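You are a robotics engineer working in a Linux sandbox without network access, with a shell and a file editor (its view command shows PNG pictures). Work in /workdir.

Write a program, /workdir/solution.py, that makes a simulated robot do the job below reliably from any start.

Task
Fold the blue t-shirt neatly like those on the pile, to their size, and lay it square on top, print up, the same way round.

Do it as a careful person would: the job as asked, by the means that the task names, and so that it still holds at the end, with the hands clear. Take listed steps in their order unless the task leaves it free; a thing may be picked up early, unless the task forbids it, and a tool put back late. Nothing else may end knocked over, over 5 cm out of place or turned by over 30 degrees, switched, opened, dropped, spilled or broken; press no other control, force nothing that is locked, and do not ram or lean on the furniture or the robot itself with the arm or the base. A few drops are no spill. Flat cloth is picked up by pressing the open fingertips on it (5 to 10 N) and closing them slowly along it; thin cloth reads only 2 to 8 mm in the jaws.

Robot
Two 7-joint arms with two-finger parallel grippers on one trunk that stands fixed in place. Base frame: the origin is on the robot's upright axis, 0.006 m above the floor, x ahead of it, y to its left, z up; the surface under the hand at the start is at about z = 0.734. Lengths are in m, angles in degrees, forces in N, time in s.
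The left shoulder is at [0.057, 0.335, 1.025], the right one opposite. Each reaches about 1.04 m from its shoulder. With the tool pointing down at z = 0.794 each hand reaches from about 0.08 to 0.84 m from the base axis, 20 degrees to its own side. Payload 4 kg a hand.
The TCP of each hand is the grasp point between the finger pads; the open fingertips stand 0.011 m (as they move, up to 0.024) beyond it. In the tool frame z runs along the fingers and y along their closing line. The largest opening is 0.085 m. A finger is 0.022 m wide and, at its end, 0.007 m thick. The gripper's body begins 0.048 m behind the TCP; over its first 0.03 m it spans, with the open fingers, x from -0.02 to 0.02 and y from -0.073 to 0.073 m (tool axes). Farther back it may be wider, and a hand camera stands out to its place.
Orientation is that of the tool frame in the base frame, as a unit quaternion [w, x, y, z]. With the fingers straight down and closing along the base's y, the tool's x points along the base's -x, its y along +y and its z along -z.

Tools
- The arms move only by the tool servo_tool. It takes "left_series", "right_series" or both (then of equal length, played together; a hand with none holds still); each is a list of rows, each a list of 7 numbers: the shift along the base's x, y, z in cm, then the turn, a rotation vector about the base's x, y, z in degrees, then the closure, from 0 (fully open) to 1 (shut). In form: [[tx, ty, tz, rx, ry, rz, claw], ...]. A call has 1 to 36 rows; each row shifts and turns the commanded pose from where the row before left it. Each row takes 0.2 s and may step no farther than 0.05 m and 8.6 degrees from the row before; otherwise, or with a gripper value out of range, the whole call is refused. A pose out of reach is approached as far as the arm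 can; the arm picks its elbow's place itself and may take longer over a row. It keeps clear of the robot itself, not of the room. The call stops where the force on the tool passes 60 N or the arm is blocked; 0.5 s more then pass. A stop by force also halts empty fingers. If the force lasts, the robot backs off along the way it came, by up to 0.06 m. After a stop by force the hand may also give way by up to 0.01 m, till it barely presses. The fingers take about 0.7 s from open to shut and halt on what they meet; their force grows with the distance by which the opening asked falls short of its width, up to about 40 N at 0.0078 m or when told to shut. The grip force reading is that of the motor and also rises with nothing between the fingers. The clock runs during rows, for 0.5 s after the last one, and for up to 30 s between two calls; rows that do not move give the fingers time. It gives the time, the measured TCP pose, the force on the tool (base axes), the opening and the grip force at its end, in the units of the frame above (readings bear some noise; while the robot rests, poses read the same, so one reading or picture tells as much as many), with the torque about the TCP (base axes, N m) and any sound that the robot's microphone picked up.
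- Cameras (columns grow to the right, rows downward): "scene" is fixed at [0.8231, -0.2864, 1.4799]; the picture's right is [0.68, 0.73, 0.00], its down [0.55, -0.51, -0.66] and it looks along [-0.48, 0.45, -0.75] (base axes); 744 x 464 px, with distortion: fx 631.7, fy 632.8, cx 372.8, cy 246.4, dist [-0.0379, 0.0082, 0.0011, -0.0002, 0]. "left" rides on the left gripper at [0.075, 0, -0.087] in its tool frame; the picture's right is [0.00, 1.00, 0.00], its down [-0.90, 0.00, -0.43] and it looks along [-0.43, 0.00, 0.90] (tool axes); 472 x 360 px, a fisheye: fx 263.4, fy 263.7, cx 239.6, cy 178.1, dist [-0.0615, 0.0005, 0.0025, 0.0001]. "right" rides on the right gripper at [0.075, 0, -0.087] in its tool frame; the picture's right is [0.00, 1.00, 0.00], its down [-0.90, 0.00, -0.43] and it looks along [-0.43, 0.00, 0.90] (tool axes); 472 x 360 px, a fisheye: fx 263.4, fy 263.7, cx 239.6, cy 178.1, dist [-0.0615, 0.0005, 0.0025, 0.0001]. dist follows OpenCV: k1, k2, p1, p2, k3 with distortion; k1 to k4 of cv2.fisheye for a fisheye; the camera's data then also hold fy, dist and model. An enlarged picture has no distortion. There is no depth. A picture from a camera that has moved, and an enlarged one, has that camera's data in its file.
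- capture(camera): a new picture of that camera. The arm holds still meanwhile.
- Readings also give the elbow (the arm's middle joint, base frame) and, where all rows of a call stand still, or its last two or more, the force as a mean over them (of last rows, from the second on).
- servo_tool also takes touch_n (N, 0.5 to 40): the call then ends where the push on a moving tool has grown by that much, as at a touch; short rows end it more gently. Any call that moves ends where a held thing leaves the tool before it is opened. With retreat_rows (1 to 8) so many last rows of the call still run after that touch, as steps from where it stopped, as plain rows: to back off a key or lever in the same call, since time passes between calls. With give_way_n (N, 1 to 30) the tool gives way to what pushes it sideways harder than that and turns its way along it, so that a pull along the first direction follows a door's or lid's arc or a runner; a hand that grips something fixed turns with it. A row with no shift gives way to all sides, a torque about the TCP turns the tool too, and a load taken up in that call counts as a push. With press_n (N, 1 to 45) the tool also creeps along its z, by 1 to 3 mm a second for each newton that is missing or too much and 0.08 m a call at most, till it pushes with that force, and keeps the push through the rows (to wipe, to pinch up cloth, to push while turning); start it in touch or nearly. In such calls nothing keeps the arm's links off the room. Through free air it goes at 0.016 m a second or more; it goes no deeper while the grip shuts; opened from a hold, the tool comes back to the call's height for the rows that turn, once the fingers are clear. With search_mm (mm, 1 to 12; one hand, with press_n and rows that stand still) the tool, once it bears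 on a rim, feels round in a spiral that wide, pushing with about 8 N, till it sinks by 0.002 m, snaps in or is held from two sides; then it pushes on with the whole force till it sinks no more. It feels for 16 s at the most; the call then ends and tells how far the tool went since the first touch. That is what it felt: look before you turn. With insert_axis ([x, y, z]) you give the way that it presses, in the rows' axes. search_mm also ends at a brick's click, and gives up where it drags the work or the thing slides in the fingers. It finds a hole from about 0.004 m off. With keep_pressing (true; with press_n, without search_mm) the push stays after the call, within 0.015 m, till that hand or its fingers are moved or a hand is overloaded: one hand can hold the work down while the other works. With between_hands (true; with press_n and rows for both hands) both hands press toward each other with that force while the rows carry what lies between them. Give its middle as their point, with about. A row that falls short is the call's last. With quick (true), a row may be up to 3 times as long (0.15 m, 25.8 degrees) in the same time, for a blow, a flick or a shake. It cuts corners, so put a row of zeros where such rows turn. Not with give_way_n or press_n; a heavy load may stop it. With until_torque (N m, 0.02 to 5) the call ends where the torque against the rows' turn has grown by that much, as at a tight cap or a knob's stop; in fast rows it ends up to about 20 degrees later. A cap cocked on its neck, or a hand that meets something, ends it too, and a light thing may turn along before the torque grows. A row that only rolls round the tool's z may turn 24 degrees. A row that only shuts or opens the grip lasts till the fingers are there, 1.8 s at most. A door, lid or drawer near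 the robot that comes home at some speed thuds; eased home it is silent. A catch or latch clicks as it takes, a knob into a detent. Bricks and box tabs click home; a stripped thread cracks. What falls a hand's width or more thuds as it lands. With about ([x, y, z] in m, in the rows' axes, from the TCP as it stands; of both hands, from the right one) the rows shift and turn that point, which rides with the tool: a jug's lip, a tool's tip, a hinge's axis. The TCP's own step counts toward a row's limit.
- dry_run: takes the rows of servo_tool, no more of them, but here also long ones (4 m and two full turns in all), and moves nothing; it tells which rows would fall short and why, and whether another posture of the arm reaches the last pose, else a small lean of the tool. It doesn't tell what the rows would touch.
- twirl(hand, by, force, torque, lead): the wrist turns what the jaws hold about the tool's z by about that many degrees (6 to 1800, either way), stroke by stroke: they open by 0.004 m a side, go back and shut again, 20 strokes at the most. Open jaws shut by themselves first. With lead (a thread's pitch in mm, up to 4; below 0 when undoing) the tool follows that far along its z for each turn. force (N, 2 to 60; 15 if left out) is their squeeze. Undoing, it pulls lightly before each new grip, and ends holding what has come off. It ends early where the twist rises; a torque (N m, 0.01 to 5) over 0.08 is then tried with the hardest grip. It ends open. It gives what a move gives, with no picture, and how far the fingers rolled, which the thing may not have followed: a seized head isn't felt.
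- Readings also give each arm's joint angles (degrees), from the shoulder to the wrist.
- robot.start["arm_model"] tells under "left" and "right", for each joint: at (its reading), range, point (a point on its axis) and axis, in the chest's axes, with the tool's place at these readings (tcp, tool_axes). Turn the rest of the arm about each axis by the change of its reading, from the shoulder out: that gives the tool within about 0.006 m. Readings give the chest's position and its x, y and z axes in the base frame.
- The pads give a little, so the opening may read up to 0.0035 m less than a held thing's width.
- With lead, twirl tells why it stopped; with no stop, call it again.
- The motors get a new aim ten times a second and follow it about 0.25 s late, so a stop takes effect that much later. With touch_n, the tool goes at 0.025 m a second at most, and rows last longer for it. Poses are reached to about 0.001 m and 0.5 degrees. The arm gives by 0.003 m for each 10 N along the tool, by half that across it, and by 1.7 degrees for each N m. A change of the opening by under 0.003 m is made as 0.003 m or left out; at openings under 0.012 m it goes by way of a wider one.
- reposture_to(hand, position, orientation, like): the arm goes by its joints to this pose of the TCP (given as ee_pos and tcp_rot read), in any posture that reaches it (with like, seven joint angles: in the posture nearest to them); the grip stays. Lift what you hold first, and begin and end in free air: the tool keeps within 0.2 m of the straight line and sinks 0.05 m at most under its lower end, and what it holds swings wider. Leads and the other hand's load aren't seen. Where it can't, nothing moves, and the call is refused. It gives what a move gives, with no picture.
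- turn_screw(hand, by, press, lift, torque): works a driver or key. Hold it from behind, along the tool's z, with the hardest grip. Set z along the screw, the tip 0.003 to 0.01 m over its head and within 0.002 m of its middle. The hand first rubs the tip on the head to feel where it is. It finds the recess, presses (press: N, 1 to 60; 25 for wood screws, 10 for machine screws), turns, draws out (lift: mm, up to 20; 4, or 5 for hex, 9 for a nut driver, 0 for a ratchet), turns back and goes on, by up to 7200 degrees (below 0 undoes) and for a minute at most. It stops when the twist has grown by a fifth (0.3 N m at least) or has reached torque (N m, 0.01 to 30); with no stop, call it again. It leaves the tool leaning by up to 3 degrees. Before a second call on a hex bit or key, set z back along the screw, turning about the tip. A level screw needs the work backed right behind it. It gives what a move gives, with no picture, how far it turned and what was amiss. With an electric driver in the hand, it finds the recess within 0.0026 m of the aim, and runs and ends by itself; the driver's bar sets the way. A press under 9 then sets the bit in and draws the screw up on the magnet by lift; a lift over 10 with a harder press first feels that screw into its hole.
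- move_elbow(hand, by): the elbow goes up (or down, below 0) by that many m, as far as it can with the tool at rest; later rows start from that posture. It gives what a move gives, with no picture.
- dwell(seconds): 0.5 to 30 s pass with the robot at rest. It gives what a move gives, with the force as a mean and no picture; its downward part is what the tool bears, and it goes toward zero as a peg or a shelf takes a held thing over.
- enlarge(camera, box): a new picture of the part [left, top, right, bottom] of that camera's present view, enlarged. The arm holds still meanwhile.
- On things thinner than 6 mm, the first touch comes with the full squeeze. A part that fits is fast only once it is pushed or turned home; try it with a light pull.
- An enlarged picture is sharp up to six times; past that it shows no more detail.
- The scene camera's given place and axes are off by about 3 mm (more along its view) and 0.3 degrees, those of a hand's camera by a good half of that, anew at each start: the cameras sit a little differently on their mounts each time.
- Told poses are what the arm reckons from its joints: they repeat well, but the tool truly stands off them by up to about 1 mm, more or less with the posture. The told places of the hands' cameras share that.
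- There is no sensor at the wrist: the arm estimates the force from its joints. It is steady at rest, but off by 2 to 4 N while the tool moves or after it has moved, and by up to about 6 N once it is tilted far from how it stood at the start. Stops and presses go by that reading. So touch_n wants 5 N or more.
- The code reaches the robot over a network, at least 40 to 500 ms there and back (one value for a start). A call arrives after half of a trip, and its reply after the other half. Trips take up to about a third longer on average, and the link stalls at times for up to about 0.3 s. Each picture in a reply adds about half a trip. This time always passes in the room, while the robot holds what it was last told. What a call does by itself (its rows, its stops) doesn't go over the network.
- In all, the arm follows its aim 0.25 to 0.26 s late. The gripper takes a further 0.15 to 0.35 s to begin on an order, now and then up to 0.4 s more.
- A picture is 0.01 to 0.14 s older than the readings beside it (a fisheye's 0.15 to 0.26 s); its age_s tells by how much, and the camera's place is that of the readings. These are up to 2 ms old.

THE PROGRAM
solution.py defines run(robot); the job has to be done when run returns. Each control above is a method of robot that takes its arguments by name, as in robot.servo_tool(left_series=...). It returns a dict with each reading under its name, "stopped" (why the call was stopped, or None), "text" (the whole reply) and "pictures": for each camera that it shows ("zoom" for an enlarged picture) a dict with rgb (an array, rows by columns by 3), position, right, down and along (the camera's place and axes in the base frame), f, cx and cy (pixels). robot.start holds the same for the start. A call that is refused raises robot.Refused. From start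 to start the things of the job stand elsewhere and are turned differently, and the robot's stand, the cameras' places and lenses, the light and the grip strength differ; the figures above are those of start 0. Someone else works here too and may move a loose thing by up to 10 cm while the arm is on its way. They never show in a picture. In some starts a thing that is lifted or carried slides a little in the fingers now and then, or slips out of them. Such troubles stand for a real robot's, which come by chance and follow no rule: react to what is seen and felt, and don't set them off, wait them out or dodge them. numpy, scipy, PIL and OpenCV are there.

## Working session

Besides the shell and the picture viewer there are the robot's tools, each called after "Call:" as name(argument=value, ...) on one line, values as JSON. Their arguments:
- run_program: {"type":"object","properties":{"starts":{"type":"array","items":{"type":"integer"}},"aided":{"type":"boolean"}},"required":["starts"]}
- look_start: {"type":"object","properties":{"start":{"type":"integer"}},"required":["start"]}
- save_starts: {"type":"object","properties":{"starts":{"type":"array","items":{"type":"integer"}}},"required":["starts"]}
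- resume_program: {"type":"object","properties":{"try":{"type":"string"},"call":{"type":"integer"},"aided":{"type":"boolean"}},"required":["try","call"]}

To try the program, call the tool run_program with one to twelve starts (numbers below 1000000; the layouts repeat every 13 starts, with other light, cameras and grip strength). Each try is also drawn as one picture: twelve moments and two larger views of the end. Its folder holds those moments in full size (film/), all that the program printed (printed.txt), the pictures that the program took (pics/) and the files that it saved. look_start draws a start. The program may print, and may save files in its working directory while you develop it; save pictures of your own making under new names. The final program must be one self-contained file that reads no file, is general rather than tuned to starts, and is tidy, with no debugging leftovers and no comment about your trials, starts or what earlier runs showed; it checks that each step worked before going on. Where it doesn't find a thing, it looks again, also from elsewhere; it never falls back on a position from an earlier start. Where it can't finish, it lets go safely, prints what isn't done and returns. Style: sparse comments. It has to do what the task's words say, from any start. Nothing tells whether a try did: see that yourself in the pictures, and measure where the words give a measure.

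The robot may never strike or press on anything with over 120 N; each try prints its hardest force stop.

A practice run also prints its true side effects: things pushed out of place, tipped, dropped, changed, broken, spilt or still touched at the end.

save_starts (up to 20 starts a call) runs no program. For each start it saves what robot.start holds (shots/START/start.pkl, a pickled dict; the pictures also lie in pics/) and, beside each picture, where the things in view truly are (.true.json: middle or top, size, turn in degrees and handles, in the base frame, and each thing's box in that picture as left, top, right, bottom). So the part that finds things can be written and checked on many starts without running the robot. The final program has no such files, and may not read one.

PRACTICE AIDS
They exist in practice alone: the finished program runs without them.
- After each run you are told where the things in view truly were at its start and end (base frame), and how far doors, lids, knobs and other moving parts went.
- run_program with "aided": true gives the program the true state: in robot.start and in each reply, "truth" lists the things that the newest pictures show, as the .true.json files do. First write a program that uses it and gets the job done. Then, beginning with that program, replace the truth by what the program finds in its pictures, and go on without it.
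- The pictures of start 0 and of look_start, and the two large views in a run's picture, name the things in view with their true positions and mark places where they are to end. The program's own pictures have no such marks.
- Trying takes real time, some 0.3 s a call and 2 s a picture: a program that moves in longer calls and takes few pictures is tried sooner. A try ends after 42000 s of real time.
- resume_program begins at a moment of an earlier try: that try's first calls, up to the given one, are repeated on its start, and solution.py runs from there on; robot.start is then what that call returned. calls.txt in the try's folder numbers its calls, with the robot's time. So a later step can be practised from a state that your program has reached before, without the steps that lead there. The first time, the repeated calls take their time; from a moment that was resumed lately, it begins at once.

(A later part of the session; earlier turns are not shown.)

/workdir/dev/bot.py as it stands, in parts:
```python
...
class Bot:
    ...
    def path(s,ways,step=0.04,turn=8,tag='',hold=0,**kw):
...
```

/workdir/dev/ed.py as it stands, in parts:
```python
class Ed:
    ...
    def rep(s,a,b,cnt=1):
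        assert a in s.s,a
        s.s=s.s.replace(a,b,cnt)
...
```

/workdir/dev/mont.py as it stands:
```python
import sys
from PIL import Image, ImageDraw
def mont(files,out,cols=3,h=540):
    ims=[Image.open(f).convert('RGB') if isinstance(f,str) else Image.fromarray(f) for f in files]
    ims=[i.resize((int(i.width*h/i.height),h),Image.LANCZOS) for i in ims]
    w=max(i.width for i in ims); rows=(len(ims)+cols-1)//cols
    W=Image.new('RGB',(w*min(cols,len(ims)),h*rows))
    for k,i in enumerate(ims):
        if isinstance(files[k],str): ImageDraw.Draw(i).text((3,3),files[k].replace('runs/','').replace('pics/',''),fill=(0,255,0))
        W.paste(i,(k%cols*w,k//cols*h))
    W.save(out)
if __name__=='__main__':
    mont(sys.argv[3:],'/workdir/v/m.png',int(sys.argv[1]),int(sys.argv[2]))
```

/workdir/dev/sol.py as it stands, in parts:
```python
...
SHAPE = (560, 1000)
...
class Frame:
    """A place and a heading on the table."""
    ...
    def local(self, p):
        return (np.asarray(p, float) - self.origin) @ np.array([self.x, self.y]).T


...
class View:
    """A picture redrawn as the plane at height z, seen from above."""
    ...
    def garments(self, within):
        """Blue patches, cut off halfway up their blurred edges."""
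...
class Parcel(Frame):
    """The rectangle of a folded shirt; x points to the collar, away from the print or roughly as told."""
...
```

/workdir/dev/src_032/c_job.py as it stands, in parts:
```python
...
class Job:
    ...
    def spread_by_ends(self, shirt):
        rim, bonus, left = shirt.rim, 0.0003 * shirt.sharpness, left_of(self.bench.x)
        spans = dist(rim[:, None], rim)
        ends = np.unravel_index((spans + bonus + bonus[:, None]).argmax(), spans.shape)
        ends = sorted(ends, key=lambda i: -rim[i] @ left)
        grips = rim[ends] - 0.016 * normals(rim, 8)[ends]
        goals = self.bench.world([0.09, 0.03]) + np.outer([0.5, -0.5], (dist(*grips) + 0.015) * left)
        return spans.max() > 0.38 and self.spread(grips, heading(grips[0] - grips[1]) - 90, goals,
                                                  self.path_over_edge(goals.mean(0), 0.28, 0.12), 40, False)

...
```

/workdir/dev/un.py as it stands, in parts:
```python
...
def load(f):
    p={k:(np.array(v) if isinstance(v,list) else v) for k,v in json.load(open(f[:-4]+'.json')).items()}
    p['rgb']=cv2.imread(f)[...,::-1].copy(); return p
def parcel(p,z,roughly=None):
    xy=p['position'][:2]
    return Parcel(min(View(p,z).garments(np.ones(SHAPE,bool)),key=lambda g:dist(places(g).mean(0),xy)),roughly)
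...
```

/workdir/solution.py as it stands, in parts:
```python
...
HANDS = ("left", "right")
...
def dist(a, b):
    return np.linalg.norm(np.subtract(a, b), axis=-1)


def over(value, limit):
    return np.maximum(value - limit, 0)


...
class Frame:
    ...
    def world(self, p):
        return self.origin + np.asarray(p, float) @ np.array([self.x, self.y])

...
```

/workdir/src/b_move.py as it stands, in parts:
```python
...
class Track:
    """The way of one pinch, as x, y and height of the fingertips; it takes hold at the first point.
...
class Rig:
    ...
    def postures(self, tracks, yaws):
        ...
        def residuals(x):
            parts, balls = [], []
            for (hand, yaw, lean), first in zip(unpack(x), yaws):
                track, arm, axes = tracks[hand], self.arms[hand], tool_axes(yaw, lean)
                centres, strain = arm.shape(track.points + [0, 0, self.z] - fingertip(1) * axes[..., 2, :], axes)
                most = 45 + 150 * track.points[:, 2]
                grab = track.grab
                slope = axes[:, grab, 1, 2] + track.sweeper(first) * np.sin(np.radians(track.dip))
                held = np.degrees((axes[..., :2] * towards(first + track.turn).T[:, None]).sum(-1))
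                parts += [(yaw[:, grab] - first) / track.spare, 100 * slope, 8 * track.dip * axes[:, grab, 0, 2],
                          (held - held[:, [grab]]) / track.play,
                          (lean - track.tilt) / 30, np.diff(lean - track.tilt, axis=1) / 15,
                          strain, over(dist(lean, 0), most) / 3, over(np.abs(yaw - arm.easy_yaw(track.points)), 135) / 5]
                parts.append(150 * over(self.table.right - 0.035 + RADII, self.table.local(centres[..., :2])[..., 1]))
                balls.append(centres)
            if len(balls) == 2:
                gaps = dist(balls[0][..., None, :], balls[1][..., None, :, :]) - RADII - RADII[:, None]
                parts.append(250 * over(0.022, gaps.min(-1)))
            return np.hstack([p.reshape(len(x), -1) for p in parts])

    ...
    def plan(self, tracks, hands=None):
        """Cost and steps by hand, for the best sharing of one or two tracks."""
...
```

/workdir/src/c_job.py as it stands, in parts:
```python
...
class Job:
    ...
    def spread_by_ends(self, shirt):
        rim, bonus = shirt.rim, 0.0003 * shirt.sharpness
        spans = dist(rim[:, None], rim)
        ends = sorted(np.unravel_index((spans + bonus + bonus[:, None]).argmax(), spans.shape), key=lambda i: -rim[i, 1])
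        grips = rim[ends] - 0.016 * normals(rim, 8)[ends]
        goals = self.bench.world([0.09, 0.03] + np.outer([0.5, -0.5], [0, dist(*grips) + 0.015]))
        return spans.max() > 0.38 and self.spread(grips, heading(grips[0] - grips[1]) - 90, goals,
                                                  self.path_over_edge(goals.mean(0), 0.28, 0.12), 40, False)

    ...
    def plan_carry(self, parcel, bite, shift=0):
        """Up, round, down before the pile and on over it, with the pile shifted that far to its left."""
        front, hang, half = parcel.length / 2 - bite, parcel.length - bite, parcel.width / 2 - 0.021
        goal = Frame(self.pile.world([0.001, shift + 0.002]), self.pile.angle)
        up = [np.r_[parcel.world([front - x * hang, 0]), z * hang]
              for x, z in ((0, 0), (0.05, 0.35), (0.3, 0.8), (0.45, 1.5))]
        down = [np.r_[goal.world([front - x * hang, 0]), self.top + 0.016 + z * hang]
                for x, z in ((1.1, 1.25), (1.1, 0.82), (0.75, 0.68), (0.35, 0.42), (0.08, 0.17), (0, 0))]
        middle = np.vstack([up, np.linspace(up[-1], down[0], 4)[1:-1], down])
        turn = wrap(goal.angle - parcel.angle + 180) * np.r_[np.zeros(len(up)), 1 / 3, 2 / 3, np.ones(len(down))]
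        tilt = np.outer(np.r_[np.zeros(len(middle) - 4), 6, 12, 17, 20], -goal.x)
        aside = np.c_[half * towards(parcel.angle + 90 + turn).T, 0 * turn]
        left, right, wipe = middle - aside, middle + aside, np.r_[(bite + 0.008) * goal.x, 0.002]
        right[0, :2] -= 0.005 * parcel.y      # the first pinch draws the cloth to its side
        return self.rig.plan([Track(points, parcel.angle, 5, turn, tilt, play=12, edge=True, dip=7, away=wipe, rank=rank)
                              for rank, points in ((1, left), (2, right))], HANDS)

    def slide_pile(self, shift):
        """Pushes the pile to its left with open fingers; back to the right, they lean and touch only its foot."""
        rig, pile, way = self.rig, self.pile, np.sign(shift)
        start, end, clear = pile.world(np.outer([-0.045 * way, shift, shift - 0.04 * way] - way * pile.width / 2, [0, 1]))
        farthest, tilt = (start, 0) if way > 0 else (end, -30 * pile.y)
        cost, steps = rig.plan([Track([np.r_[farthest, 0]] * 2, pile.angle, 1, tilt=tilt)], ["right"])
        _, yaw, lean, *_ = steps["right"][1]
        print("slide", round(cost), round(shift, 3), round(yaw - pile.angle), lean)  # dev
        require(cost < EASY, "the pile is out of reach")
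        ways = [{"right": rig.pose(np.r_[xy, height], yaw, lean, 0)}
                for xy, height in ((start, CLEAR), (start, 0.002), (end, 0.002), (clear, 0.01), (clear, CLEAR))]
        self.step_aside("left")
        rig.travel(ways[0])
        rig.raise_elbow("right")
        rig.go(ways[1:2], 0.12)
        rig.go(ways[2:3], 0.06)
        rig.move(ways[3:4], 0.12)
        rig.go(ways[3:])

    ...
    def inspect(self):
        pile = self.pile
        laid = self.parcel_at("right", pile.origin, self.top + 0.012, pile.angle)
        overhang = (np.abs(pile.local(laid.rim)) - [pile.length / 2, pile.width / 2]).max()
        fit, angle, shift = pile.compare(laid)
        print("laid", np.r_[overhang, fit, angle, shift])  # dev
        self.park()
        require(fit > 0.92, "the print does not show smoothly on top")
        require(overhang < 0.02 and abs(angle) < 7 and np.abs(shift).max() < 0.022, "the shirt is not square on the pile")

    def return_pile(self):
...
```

```bash
cd /workdir && PYTHONPATH=dev python3 - <<'EOF'
from ed import Ed
with Ed('b_move.py') as e:
    e.rep('''np.diff(lean - track.tilt, axis=1) / 15,
                          strain, over(dist(lean, 0), most) / 3,''','''np.diff(lean - track.tilt, axis=1) / 15, strain,
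                          over(dist(lean, 0), most) / 3,''')
with Ed('c_job.py') as e:
    e.rep('''        ends = sorted(np.unravel_index((spans + bonus + bonus[:, None]).argmax(), spans.shape), key=lambda i: -rim[i, 1])
''','''        ends = np.unravel_index((spans + bonus + bonus[:, None]).argmax(), spans.shape)
        ends = sorted(ends, key=lambda i: -rim[i, 1])
''')
    e.rep('''        return self.rig.plan([Track(points, parcel.angle, 5, turn, tilt, play=12, edge=True, dip=7, away=wipe, rank=rank)
                              for rank, points in ((1, left), (2, right))], HANDS)
''','''        tracks = [Track(points, parcel.angle, 5, turn, tilt, play=12, edge=True, dip=7, away=wipe, rank=rank)
                  for rank, points in ((1, left), (2, right))]
        return self.rig.plan(tracks, HANDS)
''')
    e.rep('''        start, end, clear = pile.world(np.outer([-0.045 * way, shift, shift - 0.04 * way] - way * pile.width / 2, [0, 1]))
''','''        stops = [-0.045 * way, shift, shift - 0.04 * way] - way * pile.width / 2
        start, end, clear = pile.world(np.outer(stops, [0, 1]))
''')
    e.rep('''np.abs(shift).max() < 0.022, "the shirt''','''np.abs(shift).max() < 0.022,
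                "the shirt''')
EOF
./build.sh dev/e6.py && A="0 5" B="10 11" timeout 560 dev/mk2.sh; grep -c Traceback /tmp/m1.txt /tmp/m2.txt; ./build.sh; awk 'length>120' solution.py | wc -l; grep -c "hook\|# dev" solution.py; cp solution.py dev/solution_033.py; rm -rf dev/src_033; cp -r src dev/src_033; tail -8 solution.py
```

```text
== 0 [0.63 0.23] 257 wall -0.37 fake_run/survey/locate_pile/parcel_at/step_aside/travel0 -0.53 0.018 7
== 5 [0.58 0.  ] 257 wall -0.4 fake_run/stack/release/part2 -0.62 0.019 7
== 10 [0.63 0.  ] 302 wall -0.53 fake_run/stack/fetch_pile/slide_pile/travel5 -0.89 0.02 8
== 11 [ 0.61 -0.  ] 259 wall -0.39 fake_run/stack/release/part2 -0.68 0.02 7
spread 24; spread 84; work 4; work 10; work 72; stack 17;  L0
spread 24; spread 101; work 1; work 3; work 7; stack 28;  L5
spread 23; spread 86; work 2; work 2; work 5; slide 2; stack 69; slide 0;  L10
spread 21; spread 83; work 1; work 3; work 8; stack 65;  L11
/tmp/m1.txt:0
/tmp/m2.txt:0
0
0


def run(robot):
    job = Job(robot)
    if reason := job.persist(job.attempt, 5):
        print(f"Not done: the shirt does not lie neatly folded on the pile ({reason}).")
    if job.home and (reason := job.persist(job.return_pile, 3)):
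        print(f"Not done: the pile is not back in its place ({reason}).")
```

Call:
run_program(starts=[520,521,522,523,524,525,526,527,528,529,530,531])

```text
start 520: the program ran to its end; ended at 354 s after 146 calls; force stops 0; side effects: none; picture: runs/033_start520/film.png
truly, at the start (base frame, m): blue t-shirt middle [0.675, 0.111, 0.766], its own corners (two of the hem, then the upper outer ends) [[0.691, 0.1, 0.742], [0.672, 0.164, 0.742], [0.66, 0.205, 0.746], [0.721, 0.024, 0.741]], the middle of its top edge [0.703, 0.223, 0.742], 24% lying open; folded blue t-shirt middle [0.559, -0.164, 0.772], turned -96.0 degrees; folded blue t-shirt middle [0.569, -0.165, 0.751], turned -99.0 degrees
truly, at the end (base frame, m): blue t-shirt middle [0.55, -0.16, 0.793], its own corners (two of the hem, then the upper outer ends) [[0.641, -0.135, 0.792], [0.629, -0.208, 0.792], [0.584, -0.126, 0.79], [0.569, -0.207, 0.794]], the middle of its top edge [0.663, -0.17, 0.787], 30% lying open

start 521: the program ran to its end; ended at 393 s after 147 calls; force stops 0; side effects: none; picture: runs/033_start521/film.png
truly, at the start (base frame, m): blue t-shirt middle [0.641, -0.026, 0.769], its own corners (two of the hem, then the upper outer ends) [[0.659, -0.033, 0.744], [0.626, 0.025, 0.745], [0.605, 0.062, 0.749], [0.705, -0.101, 0.744]], the middle of its top edge [0.643, 0.089, 0.745], 24% lying open; folded blue t-shirt middle [0.644, -0.392, 0.774], turned -92.0 degrees
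truly, at the end (base frame, m): blue t-shirt middle [0.635, -0.391, 0.797], its own corners (two of the hem, then the upper outer ends) [[0.733, -0.358, 0.796], [0.715, -0.42, 0.792], [0.659, -0.347, 0.794], [0.646, -0.43, 0.804]], the middle of its top edge [0.741, -0.394, 0.787], 27% lying open

start 522: the program ran to its end; ended at 351 s after 146 calls; force stops 0; side effects: none; picture: runs/033_start522/film.png
truly, at the start (base frame, m): blue t-shirt middle [0.603, -0.016, 0.759], its own corners (two of the hem, then the upper outer ends) [[0.618, -0.027, 0.734], [0.603, 0.038, 0.734], [0.593, 0.079, 0.738], [0.644, -0.106, 0.734]], the middle of its top edge [0.637, 0.094, 0.734], 24% lying open; folded blue t-shirt middle [0.52, -0.366, 0.764], turned -96.0 degrees; folded blue t-shirt middle [0.53, -0.364, 0.743], turned -99.0 degrees
truly, at the end (base frame, m): blue t-shirt middle [0.508, -0.362, 0.786], its own corners (two of the hem, then the upper outer ends) [[0.606, -0.346, 0.784], [0.591, -0.4, 0.781], [0.546, -0.324, 0.785], [0.522, -0.409, 0.788]], the middle of its top edge [0.619, -0.377, 0.778], 28% lying open

start 523: the program ran to its end; ended at 350 s after 146 calls; force stops 0; side effects: none; picture: runs/033_start523/film.png
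truly, at the start (base frame, m): blue t-shirt middle [0.537, 0.025, 0.769], its own corners (two of the hem, then the upper outer ends) [[0.554, 0.017, 0.744], [0.524, 0.077, 0.745], [0.505, 0.114, 0.749], [0.598, -0.053, 0.744]], the middle of its top edge [0.545, 0.139, 0.745], 24% lying open; folded blue t-shirt middle [0.463, -0.283, 0.774], turned -69.0 degrees; folded blue t-shirt middle [0.47, -0.28, 0.753], turned -71.0 degrees
truly, at the end (base frame, m): blue t-shirt middle [0.442, -0.291, 0.797], its own corners (two of the hem, then the upper outer ends) [[0.508, -0.212, 0.795], [0.531, -0.315, 0.796], [0.465, -0.247, 0.79], [0.477, -0.328, 0.805]], the middle of its top edge [0.546, -0.234, 0.789], 29% lying open

start 524: the program ran to its end; ended at 384 s after 146 calls; force stops 0; side effects: none; picture: runs/033_start524/film.png
truly, at the start (base frame, m): blue t-shirt middle [0.605, 0.076, 0.773], its own corners (two of the hem, then the upper outer ends) [[0.622, 0.07, 0.749], [0.587, 0.126, 0.749], [0.565, 0.162, 0.753], [0.672, 0.004, 0.748]], the middle of its top edge [0.602, 0.191, 0.749], 24% lying open; folded blue t-shirt middle [0.579, -0.268, 0.779], turned -117.0 degrees; folded blue t-shirt middle [0.588, -0.265, 0.757], turned -119.0 degrees
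truly, at the end (base frame, m): blue t-shirt middle [0.569, -0.259, 0.801], its own corners (two of the hem, then the upper outer ends) [[0.658, -0.268, 0.801], [0.625, -0.323, 0.802], [0.616, -0.245, 0.802], [0.564, -0.308, 0.802]], the middle of its top edge [0.669, -0.309, 0.791], 28% lying open

start 525: the program ran to its end; ended at 358 s after 147 calls; force stops 0; side effects: none; picture: runs/033_start525/film.png
truly, at the start (base frame, m): blue t-shirt middle [0.525, 0.005, 0.77], its own corners (two of the hem, then the upper outer ends) [[0.542, -0.004, 0.745], [0.516, 0.058, 0.745], [0.5, 0.097, 0.749], [0.581, -0.077, 0.745]], the middle of its top edge [0.541, 0.119, 0.745], 24% lying open; folded blue t-shirt middle [0.418, -0.421, 0.775], turned -87.0 degrees; folded blue t-shirt middle [0.431, -0.411, 0.754], turned -90.0 degrees
truly, at the end (base frame, m): blue t-shirt middle [0.403, -0.423, 0.798], its own corners (two of the hem, then the upper outer ends) [[0.507, -0.382, 0.796], [0.492, -0.45, 0.798], [0.43, -0.375, 0.795], [0.417, -0.466, 0.803]], the middle of its top edge [0.507, -0.405, 0.802], 27% lying open

start 526: the program ran to its end; ended at 368 s after 144 calls; force stops 0; side effects: none; picture: runs/033_start526/film.png
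truly, at the start (base frame, m): blue t-shirt middle [0.589, -0.128, 0.766], its own corners (two of the hem, then the upper outer ends) [[0.602, -0.142, 0.742], [0.598, -0.075, 0.742], [0.595, -0.033, 0.746], [0.614, -0.223, 0.741]], the middle of its top edge [0.641, -0.025, 0.742], 24% lying open; folded blue t-shirt middle [0.52, -0.376, 0.772], turned -87.0 degrees; folded blue t-shirt middle [0.532, -0.367, 0.75], turned -90.0 degrees
truly, at the end (base frame, m): blue t-shirt middle [0.506, -0.369, 0.794], its own corners (two of the hem, then the upper outer ends) [[0.595, -0.318, 0.795], [0.594, -0.384, 0.787], [0.525, -0.323, 0.797], [0.541, -0.415, 0.797]], the middle of its top edge [0.622, -0.358, 0.797], 28% lying open

start 527: the program ran to its end; ended at 349 s after 143 calls; force stops 0; side effects: none; picture: runs/033_start527/film.png
truly, at the start (base frame, m): blue t-shirt middle [0.629, 0.029, 0.758], its own corners (two of the hem, then the upper outer ends) [[0.642, 0.015, 0.734], [0.638, 0.082, 0.734], [0.634, 0.124, 0.738], [0.656, -0.066, 0.733]], the middle of its top edge [0.68, 0.132, 0.734], 24% lying open; folded blue t-shirt middle [0.611, -0.262, 0.764], turned -114.0 degrees; folded blue t-shirt middle [0.621, -0.258, 0.742], turned -117.0 degrees
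truly, at the end (base frame, m): blue t-shirt middle [0.599, -0.263, 0.786], its own corners (two of the hem, then the upper outer ends) [[0.693, -0.267, 0.781], [0.67, -0.312, 0.784], [0.646, -0.227, 0.781], [0.588, -0.313, 0.787]], the middle of its top edge [0.697, -0.314, 0.776], 27% lying open

start 528: the program ran to its end; ended at 404 s after 148 calls; force stops 0; side effects: none; picture: runs/033_start528/film.png
truly, at the start (base frame, m): blue t-shirt middle [0.67, 0.009, 0.758], its own corners (two of the hem, then the upper outer ends) [[0.686, -0.001, 0.733], [0.664, 0.063, 0.733], [0.65, 0.102, 0.737], [0.72, -0.076, 0.733]], the middle of its top edge [0.693, 0.122, 0.733], 24% lying open; folded blue t-shirt middle [0.663, -0.336, 0.763], turned -80.0 degrees; folded blue t-shirt middle [0.674, -0.324, 0.742], turned -82.0 degrees
truly, at the end (base frame, m): blue t-shirt middle [0.657, -0.332, 0.785], its own corners (two of the hem, then the upper outer ends) [[0.74, -0.279, 0.783], [0.734, -0.347, 0.78], [0.676, -0.291, 0.783], [0.683, -0.372, 0.786]], the middle of its top edge [0.764, -0.303, 0.784], 28% lying open

start 529: the program ran to its end; ended at 362 s after 146 calls; force stops 0; side effects: none; picture: runs/033_start529/film.png
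truly, at the start (base frame, m): blue t-shirt middle [0.622, 0.173, 0.758], its own corners (two of the hem, then the upper outer ends) [[0.641, 0.175, 0.734], [0.583, 0.21, 0.734], [0.547, 0.231, 0.738], [0.715, 0.14, 0.733]], the middle of its top edge [0.567, 0.273, 0.734], 24% lying open; folded blue t-shirt middle [0.616, -0.202, 0.764], turned -84.0 degrees; folded blue t-shirt middle [0.625, -0.198, 0.743], turned -86.0 degrees
truly, at the end (base frame, m): blue t-shirt middle [0.601, -0.207, 0.785], its own corners (two of the hem, then the upper outer ends) [[0.686, -0.162, 0.785], [0.692, -0.24, 0.785], [0.62, -0.162, 0.779], [0.631, -0.25, 0.791]], the middle of its top edge [0.712, -0.189, 0.776], 28% lying open

start 530: the program ran to its end; ended at 444 s after 168 calls; force stops 0; side effects: none; picture: runs/033_start530/film.png
truly, at the start (base frame, m): blue t-shirt middle [0.626, -0.237, 0.768], its own corners (two of the hem, then the upper outer ends) [[0.644, -0.235, 0.744], [0.59, -0.197, 0.744], [0.555, -0.173, 0.748], [0.716, -0.276, 0.744]], the middle of its top edge [0.578, -0.132, 0.744], 24% lying open; folded blue t-shirt middle [0.641, -0.68, 0.774], turned -62.0 degrees; folded blue t-shirt middle [0.648, -0.674, 0.753], turned -65.0 degrees
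truly, at the end (base frame, m): blue t-shirt middle [0.634, -0.683, 0.797], its own corners (two of the hem, then the upper outer ends) [[0.691, -0.607, 0.788], [0.739, -0.687, 0.791], [0.65, -0.639, 0.8], [0.671, -0.704, 0.793]], the middle of its top edge [0.727, -0.621, 0.786], 28% lying open

start 531: the program ran to its end; ended at 978 s after 352 calls; force stops 0; side effects: none; picture: runs/033_start531/film.png
truly, at the start (base frame, m): blue t-shirt middle [0.622, -0.132, 0.761], its own corners (two of the hem, then the upper outer ends) [[0.639, -0.139, 0.736], [0.605, -0.081, 0.736], [0.583, -0.045, 0.74], [0.688, -0.205, 0.736]], the middle of its top edge [0.621, -0.017, 0.736], 24% lying open; folded blue t-shirt middle [0.56, -0.452, 0.766], turned -71.0 degrees; folded blue t-shirt middle [0.568, -0.447, 0.745], turned -73.0 degrees
truly, at the end (base frame, m): blue t-shirt middle [0.544, -0.454, 0.788], its own corners (two of the hem, then the upper outer ends) [[0.623, -0.376, 0.782], [0.631, -0.458, 0.781], [0.558, -0.409, 0.787], [0.574, -0.493, 0.792]], the middle of its top edge [0.647, -0.405, 0.786], 29% lying open
```

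```bash
cd /workdir && cat >> dev/piles.txt <<'EOF'
520 0.559 -0.164 0.772 -96
521 0.644 -0.392 0.774 -92
522 0.52 -0.366 0.764 -96
523 0.463 -0.283 0.774 -69
524 0.579 -0.268 0.779 -117
525 0.418 -0.421 0.775 -87
526 0.52 -0.376 0.772 -87
527 0.611 -0.262 0.764 -114
528 0.663 -0.336 0.763 -80
529 0.616 -0.202 0.764 -84
530 0.641 -0.68 0.774 -62
531 0.56 -0.452 0.766 -71
EOF
python3 dev/un.py 033; cat runs/033_*/printed.txt
```

```text
520 178 beyond true edges back,right,front,left [-1,4,4,9] size [11,17] inspect 14 0.947 -2 [16,8]  pile err [-2,1]
521 183 beyond true edges back,right,front,left [-6,5,1,7] size [-1,12] inspect 11 0.946 -4 [6,-2]  pile err [-1,1]
522 180 beyond true edges back,right,front,left [4,2,-6,9] size [1,13] inspect 12 0.958 -3 [2,2]  pile err [-2,2]
523 181 beyond true edges back,right,front,left [9,6,-10,3] size [6,14] inspect 13 0.955 2 [-2,10]  pile err [0,0]
524 181 beyond true edges back,right,front,left [-2,3,-8,8] size [-3,12] inspect 13 0.966 -1 [2,2]  pile err [0,1]
525 181 beyond true edges back,right,front,left [-1,3,-7,-2] size [2,7] inspect 9 0.954 0 [-4,-2]  pile err [-1,1]
526 180 beyond true edges back,right,front,left [2,2,-3,9] size [5,8] inspect 13 0.942 3 [8,6]  pile err [1,0]
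527 175 beyond true edges back,right,front,left [-1,7,0,-5] size [7,5] inspect 12 0.943 -4 [4,-14]  pile err [-1,0]
528 184 beyond true edges back,right,front,left [-13,-2,12,11] size [6,11] inspect 16 0.953 0 [20,8]  pile err [3,0]
529 181 beyond true edges back,right,front,left [3,7,-9,0] size [4,10] inspect 11 0.959 0 [0,-8]  pile err [-1,1]
530 191 beyond true edges back,right,front,left [3,10,-10,1] size [2,10] inspect 13 0.948 1 [2,-2] slid pile err [-3,0]
531 184 beyond true edges back,right,front,left [-7,5,10,10] size [6,9] inspect 14 0.962 -8 [12,-4]  pile err [2,1]
531 404 beyond true edges back,right,front,left [3,1,-2,8] size [10,11] inspect 12 0.96 0 [4,12]  pile err [2,1]
```

View /workdir/v/m.png

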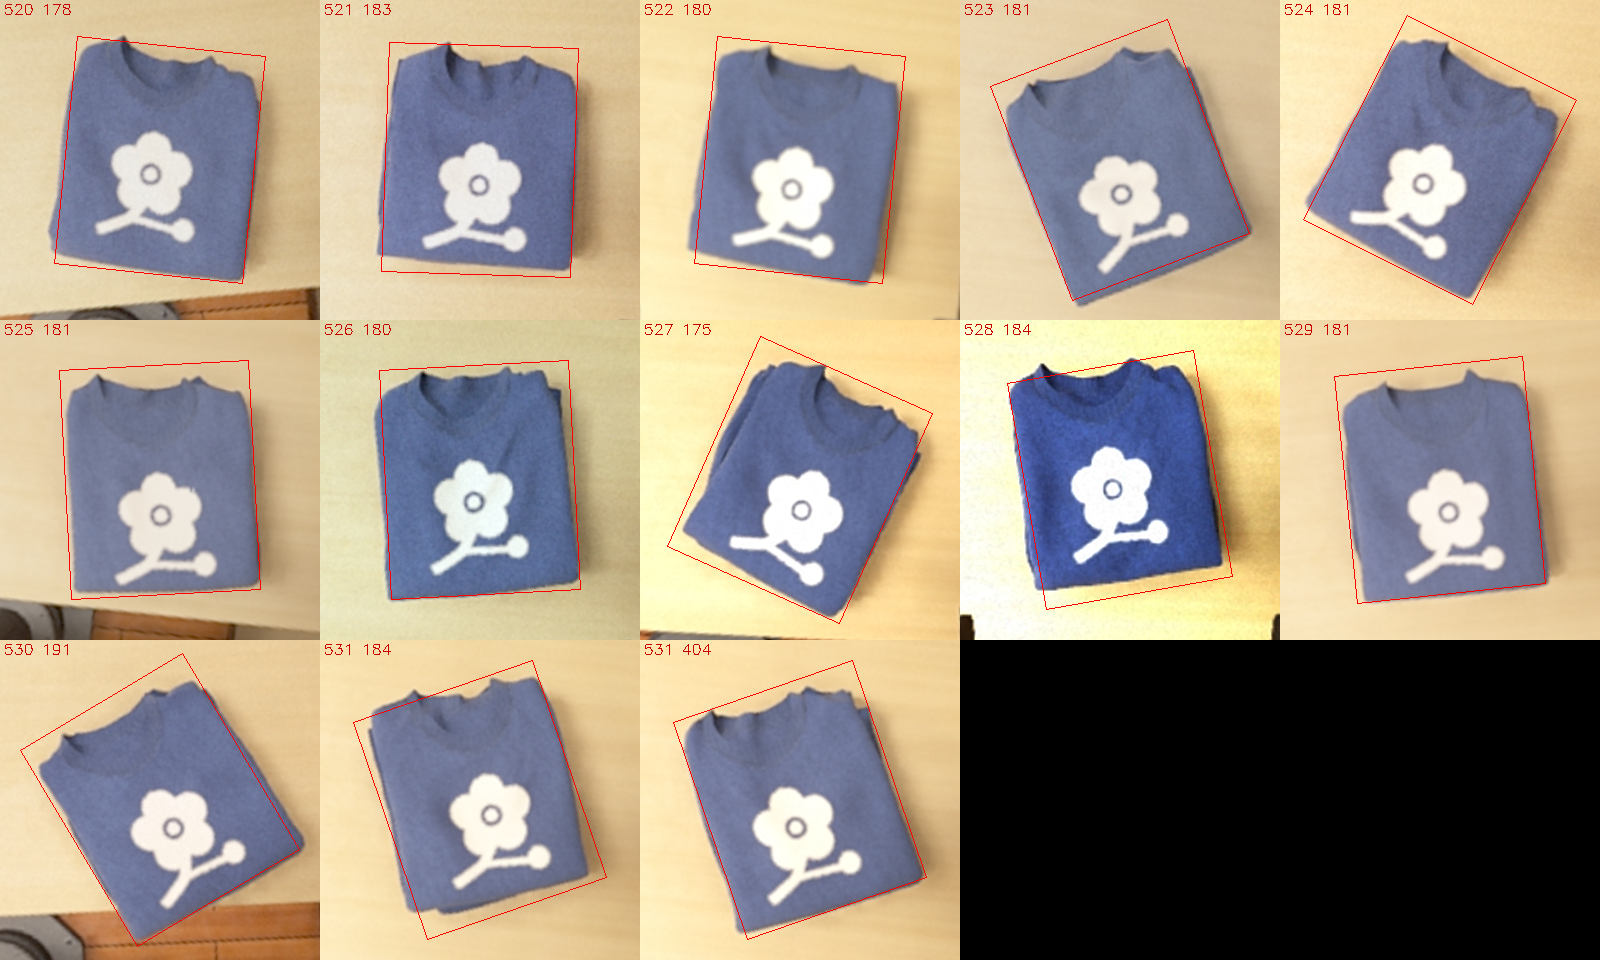

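```bash
cd /workdir && head -5 runs/033_start531/calls.txt | cut -c1-200; for d in runs/033_*; do echo $d $(grep -ci "slip\|left the\|leaves\|thud\|refus\|blocked" $d/calls.txt) $(ls $d/pics/*_left.png | wc -l); done; grep -hi "stop" runs/033_*/calls.txt | cut -c1-160 | sed 's/[0-9.]\+/N/g' | sort | uniq -c; python3 - <<'EOF'
import sys,glob; sys.path.insert(0,'/workdir/dev')
import cv2,numpy as np
from mont import mont
ims=[]
for f in sorted(glob.glob('/workdir/runs/033_start531/pics/*_left.png')):
    im=cv2.resize(cv2.imread(f)[...,::-1].copy(),(262,200)); cv2.putText(im,f[-12:-9],(3,14),0,0.5,(200,0,0)); ims.append(im)
n=6; ims+=[np.zeros_like(ims[0])]*(-len(ims)%n)
cv2.imwrite('/workdir/v/s531.png',np.vstack([np.hstack(ims[i:i+n]) for i in range(0,len(ims),n)])[...,::-1])
EOF
cmp solution.py dev/solution_033.py && cmp solution.py runs/033_start531/solution.py && echo same
```

```text
1 9.7 s reposture_to
2 19.9 s reposture_to
3 21.2 s dwell
4 21.6 s capture
5 22.3 s capture
runs/033_start520 0 11
runs/033_start521 0 11
runs/033_start522 0 11
runs/033_start523 0 11
runs/033_start524 0 11
runs/033_start525 0 11
runs/033_start526 0 11
runs/033_start527 0 11
runs/033_start528 0 11
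runs/033_start529 0 11
runs/033_start530 0 11
runs/033_start531 0 25
same
```

View /workdir/v/s531.png

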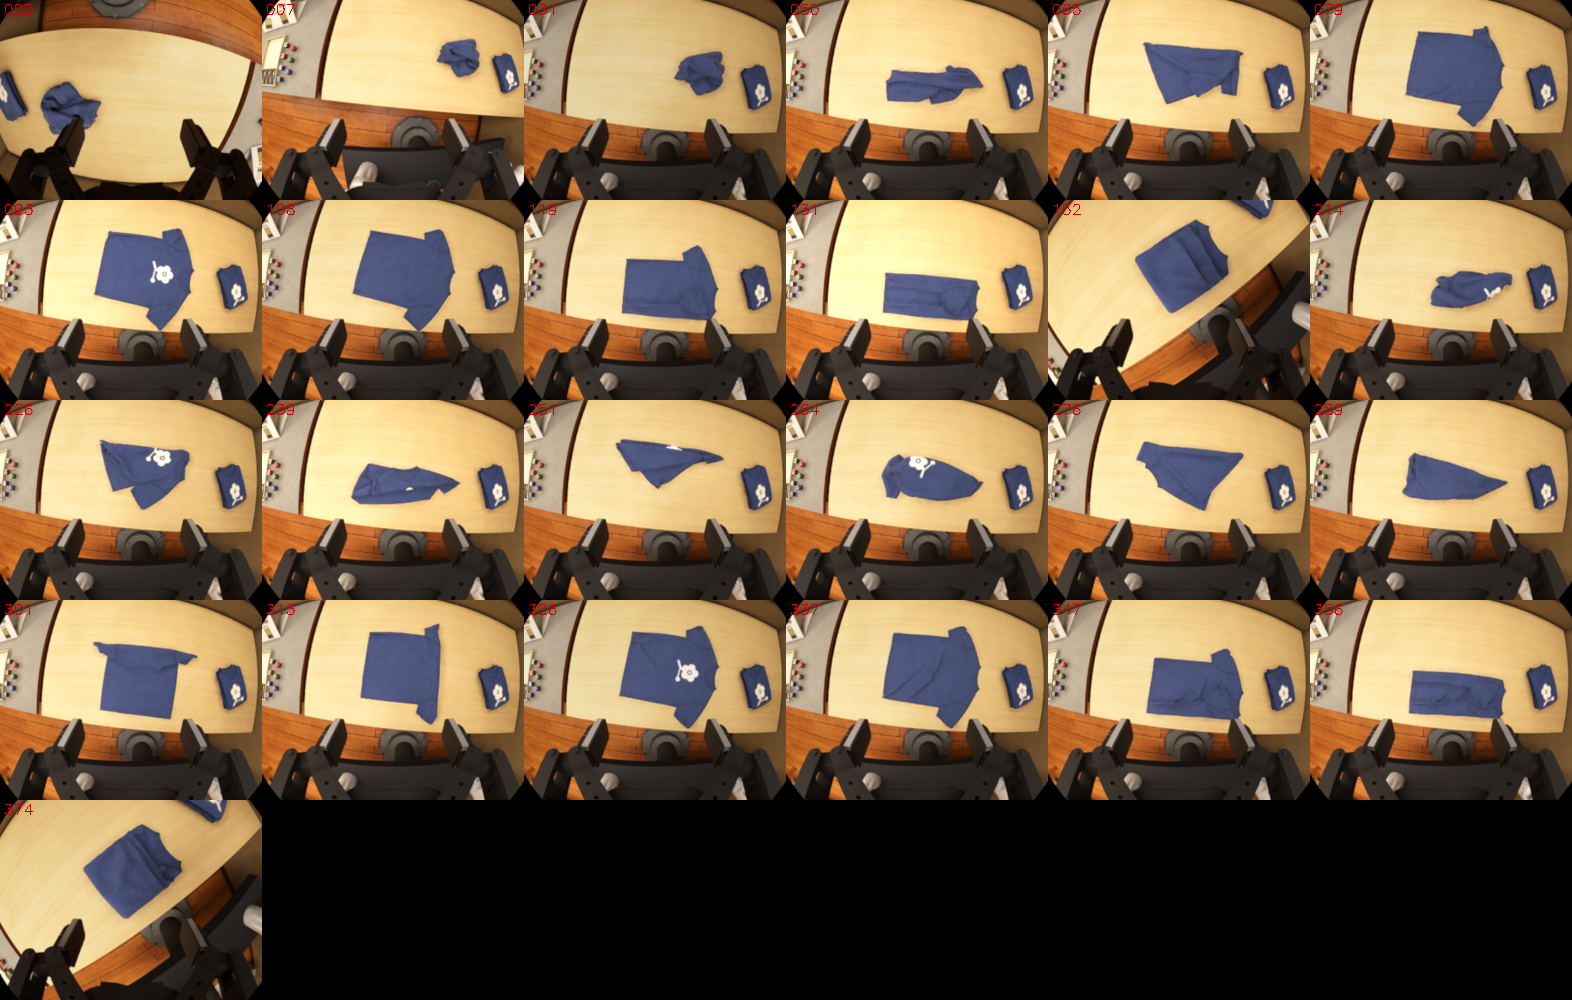

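View /workdir/runs/033_start530/film.png

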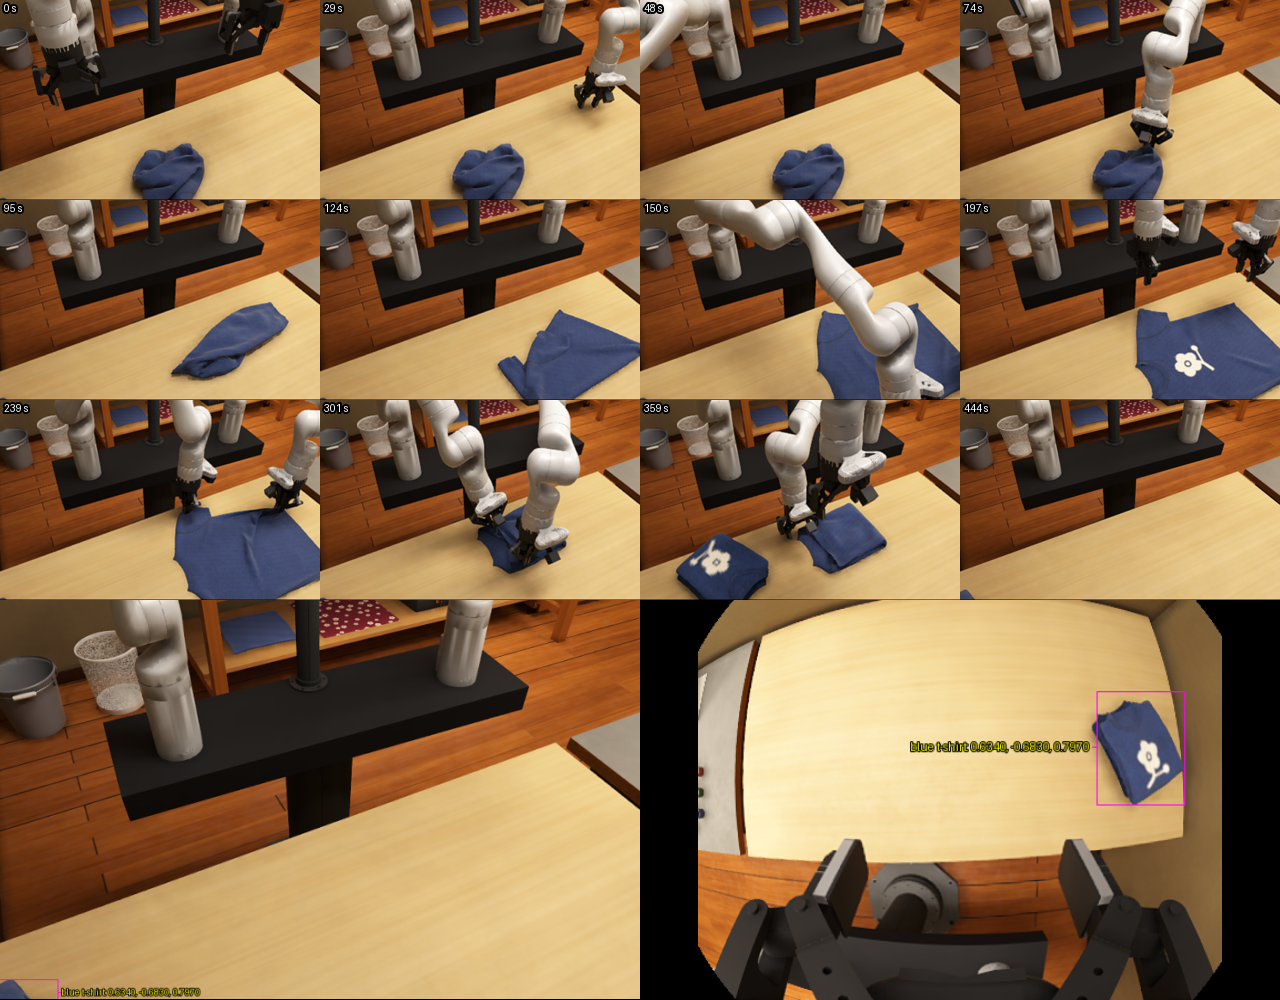

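```bash
cd /workdir && python3 - <<'EOF'
import sys,glob,json; sys.path.insert(0,'/workdir/dev')
import numpy as np, cv2
from sol import *
f=sorted(glob.glob('runs/033_start530/pics/*_right.png'))[-1]
p={k:(np.array(v) if isinstance(v,list) else v) for k,v in json.load(open(f[:-4]+'.json')).items()}; p['rgb']=cv2.imread(f)[...,::-1].copy()
F=Frame([0.641,-0.68],28)
P=Parcel(View(p,0.774+0.028).garments(np.ones(SHAPE,bool))[0],28)
print(f,F.local(P.origin).round(3),round(P.angle-28,1),round(P.length,3),round(P.width,3),round(P.fullness,3))
cv2.imwrite('v/e530.png',cv2.resize(cv2.imread(f),None,fx=1.5,fy=1.5))
EOF
cmp solution.py runs/033_start530/solution.py && echo final
```

```text
runs/033_start530/pics/204_right.png [ 0.004 -0.003] 0.7 0.221 0.194 0.919
final
```

View /workdir/v/e530.png

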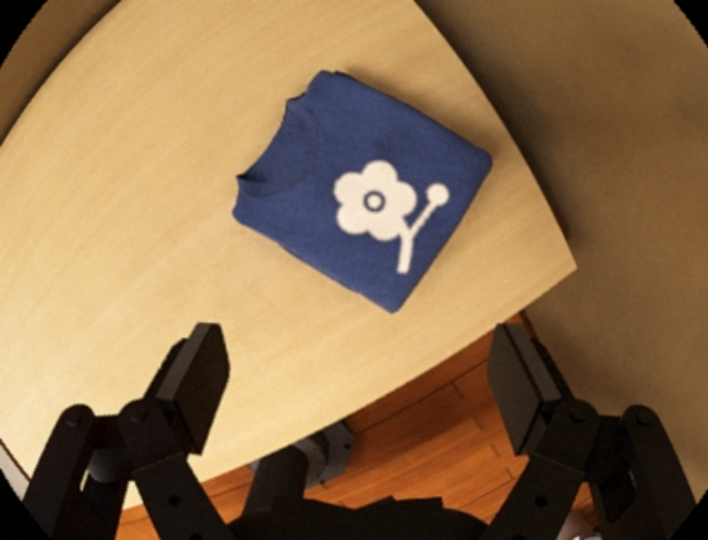

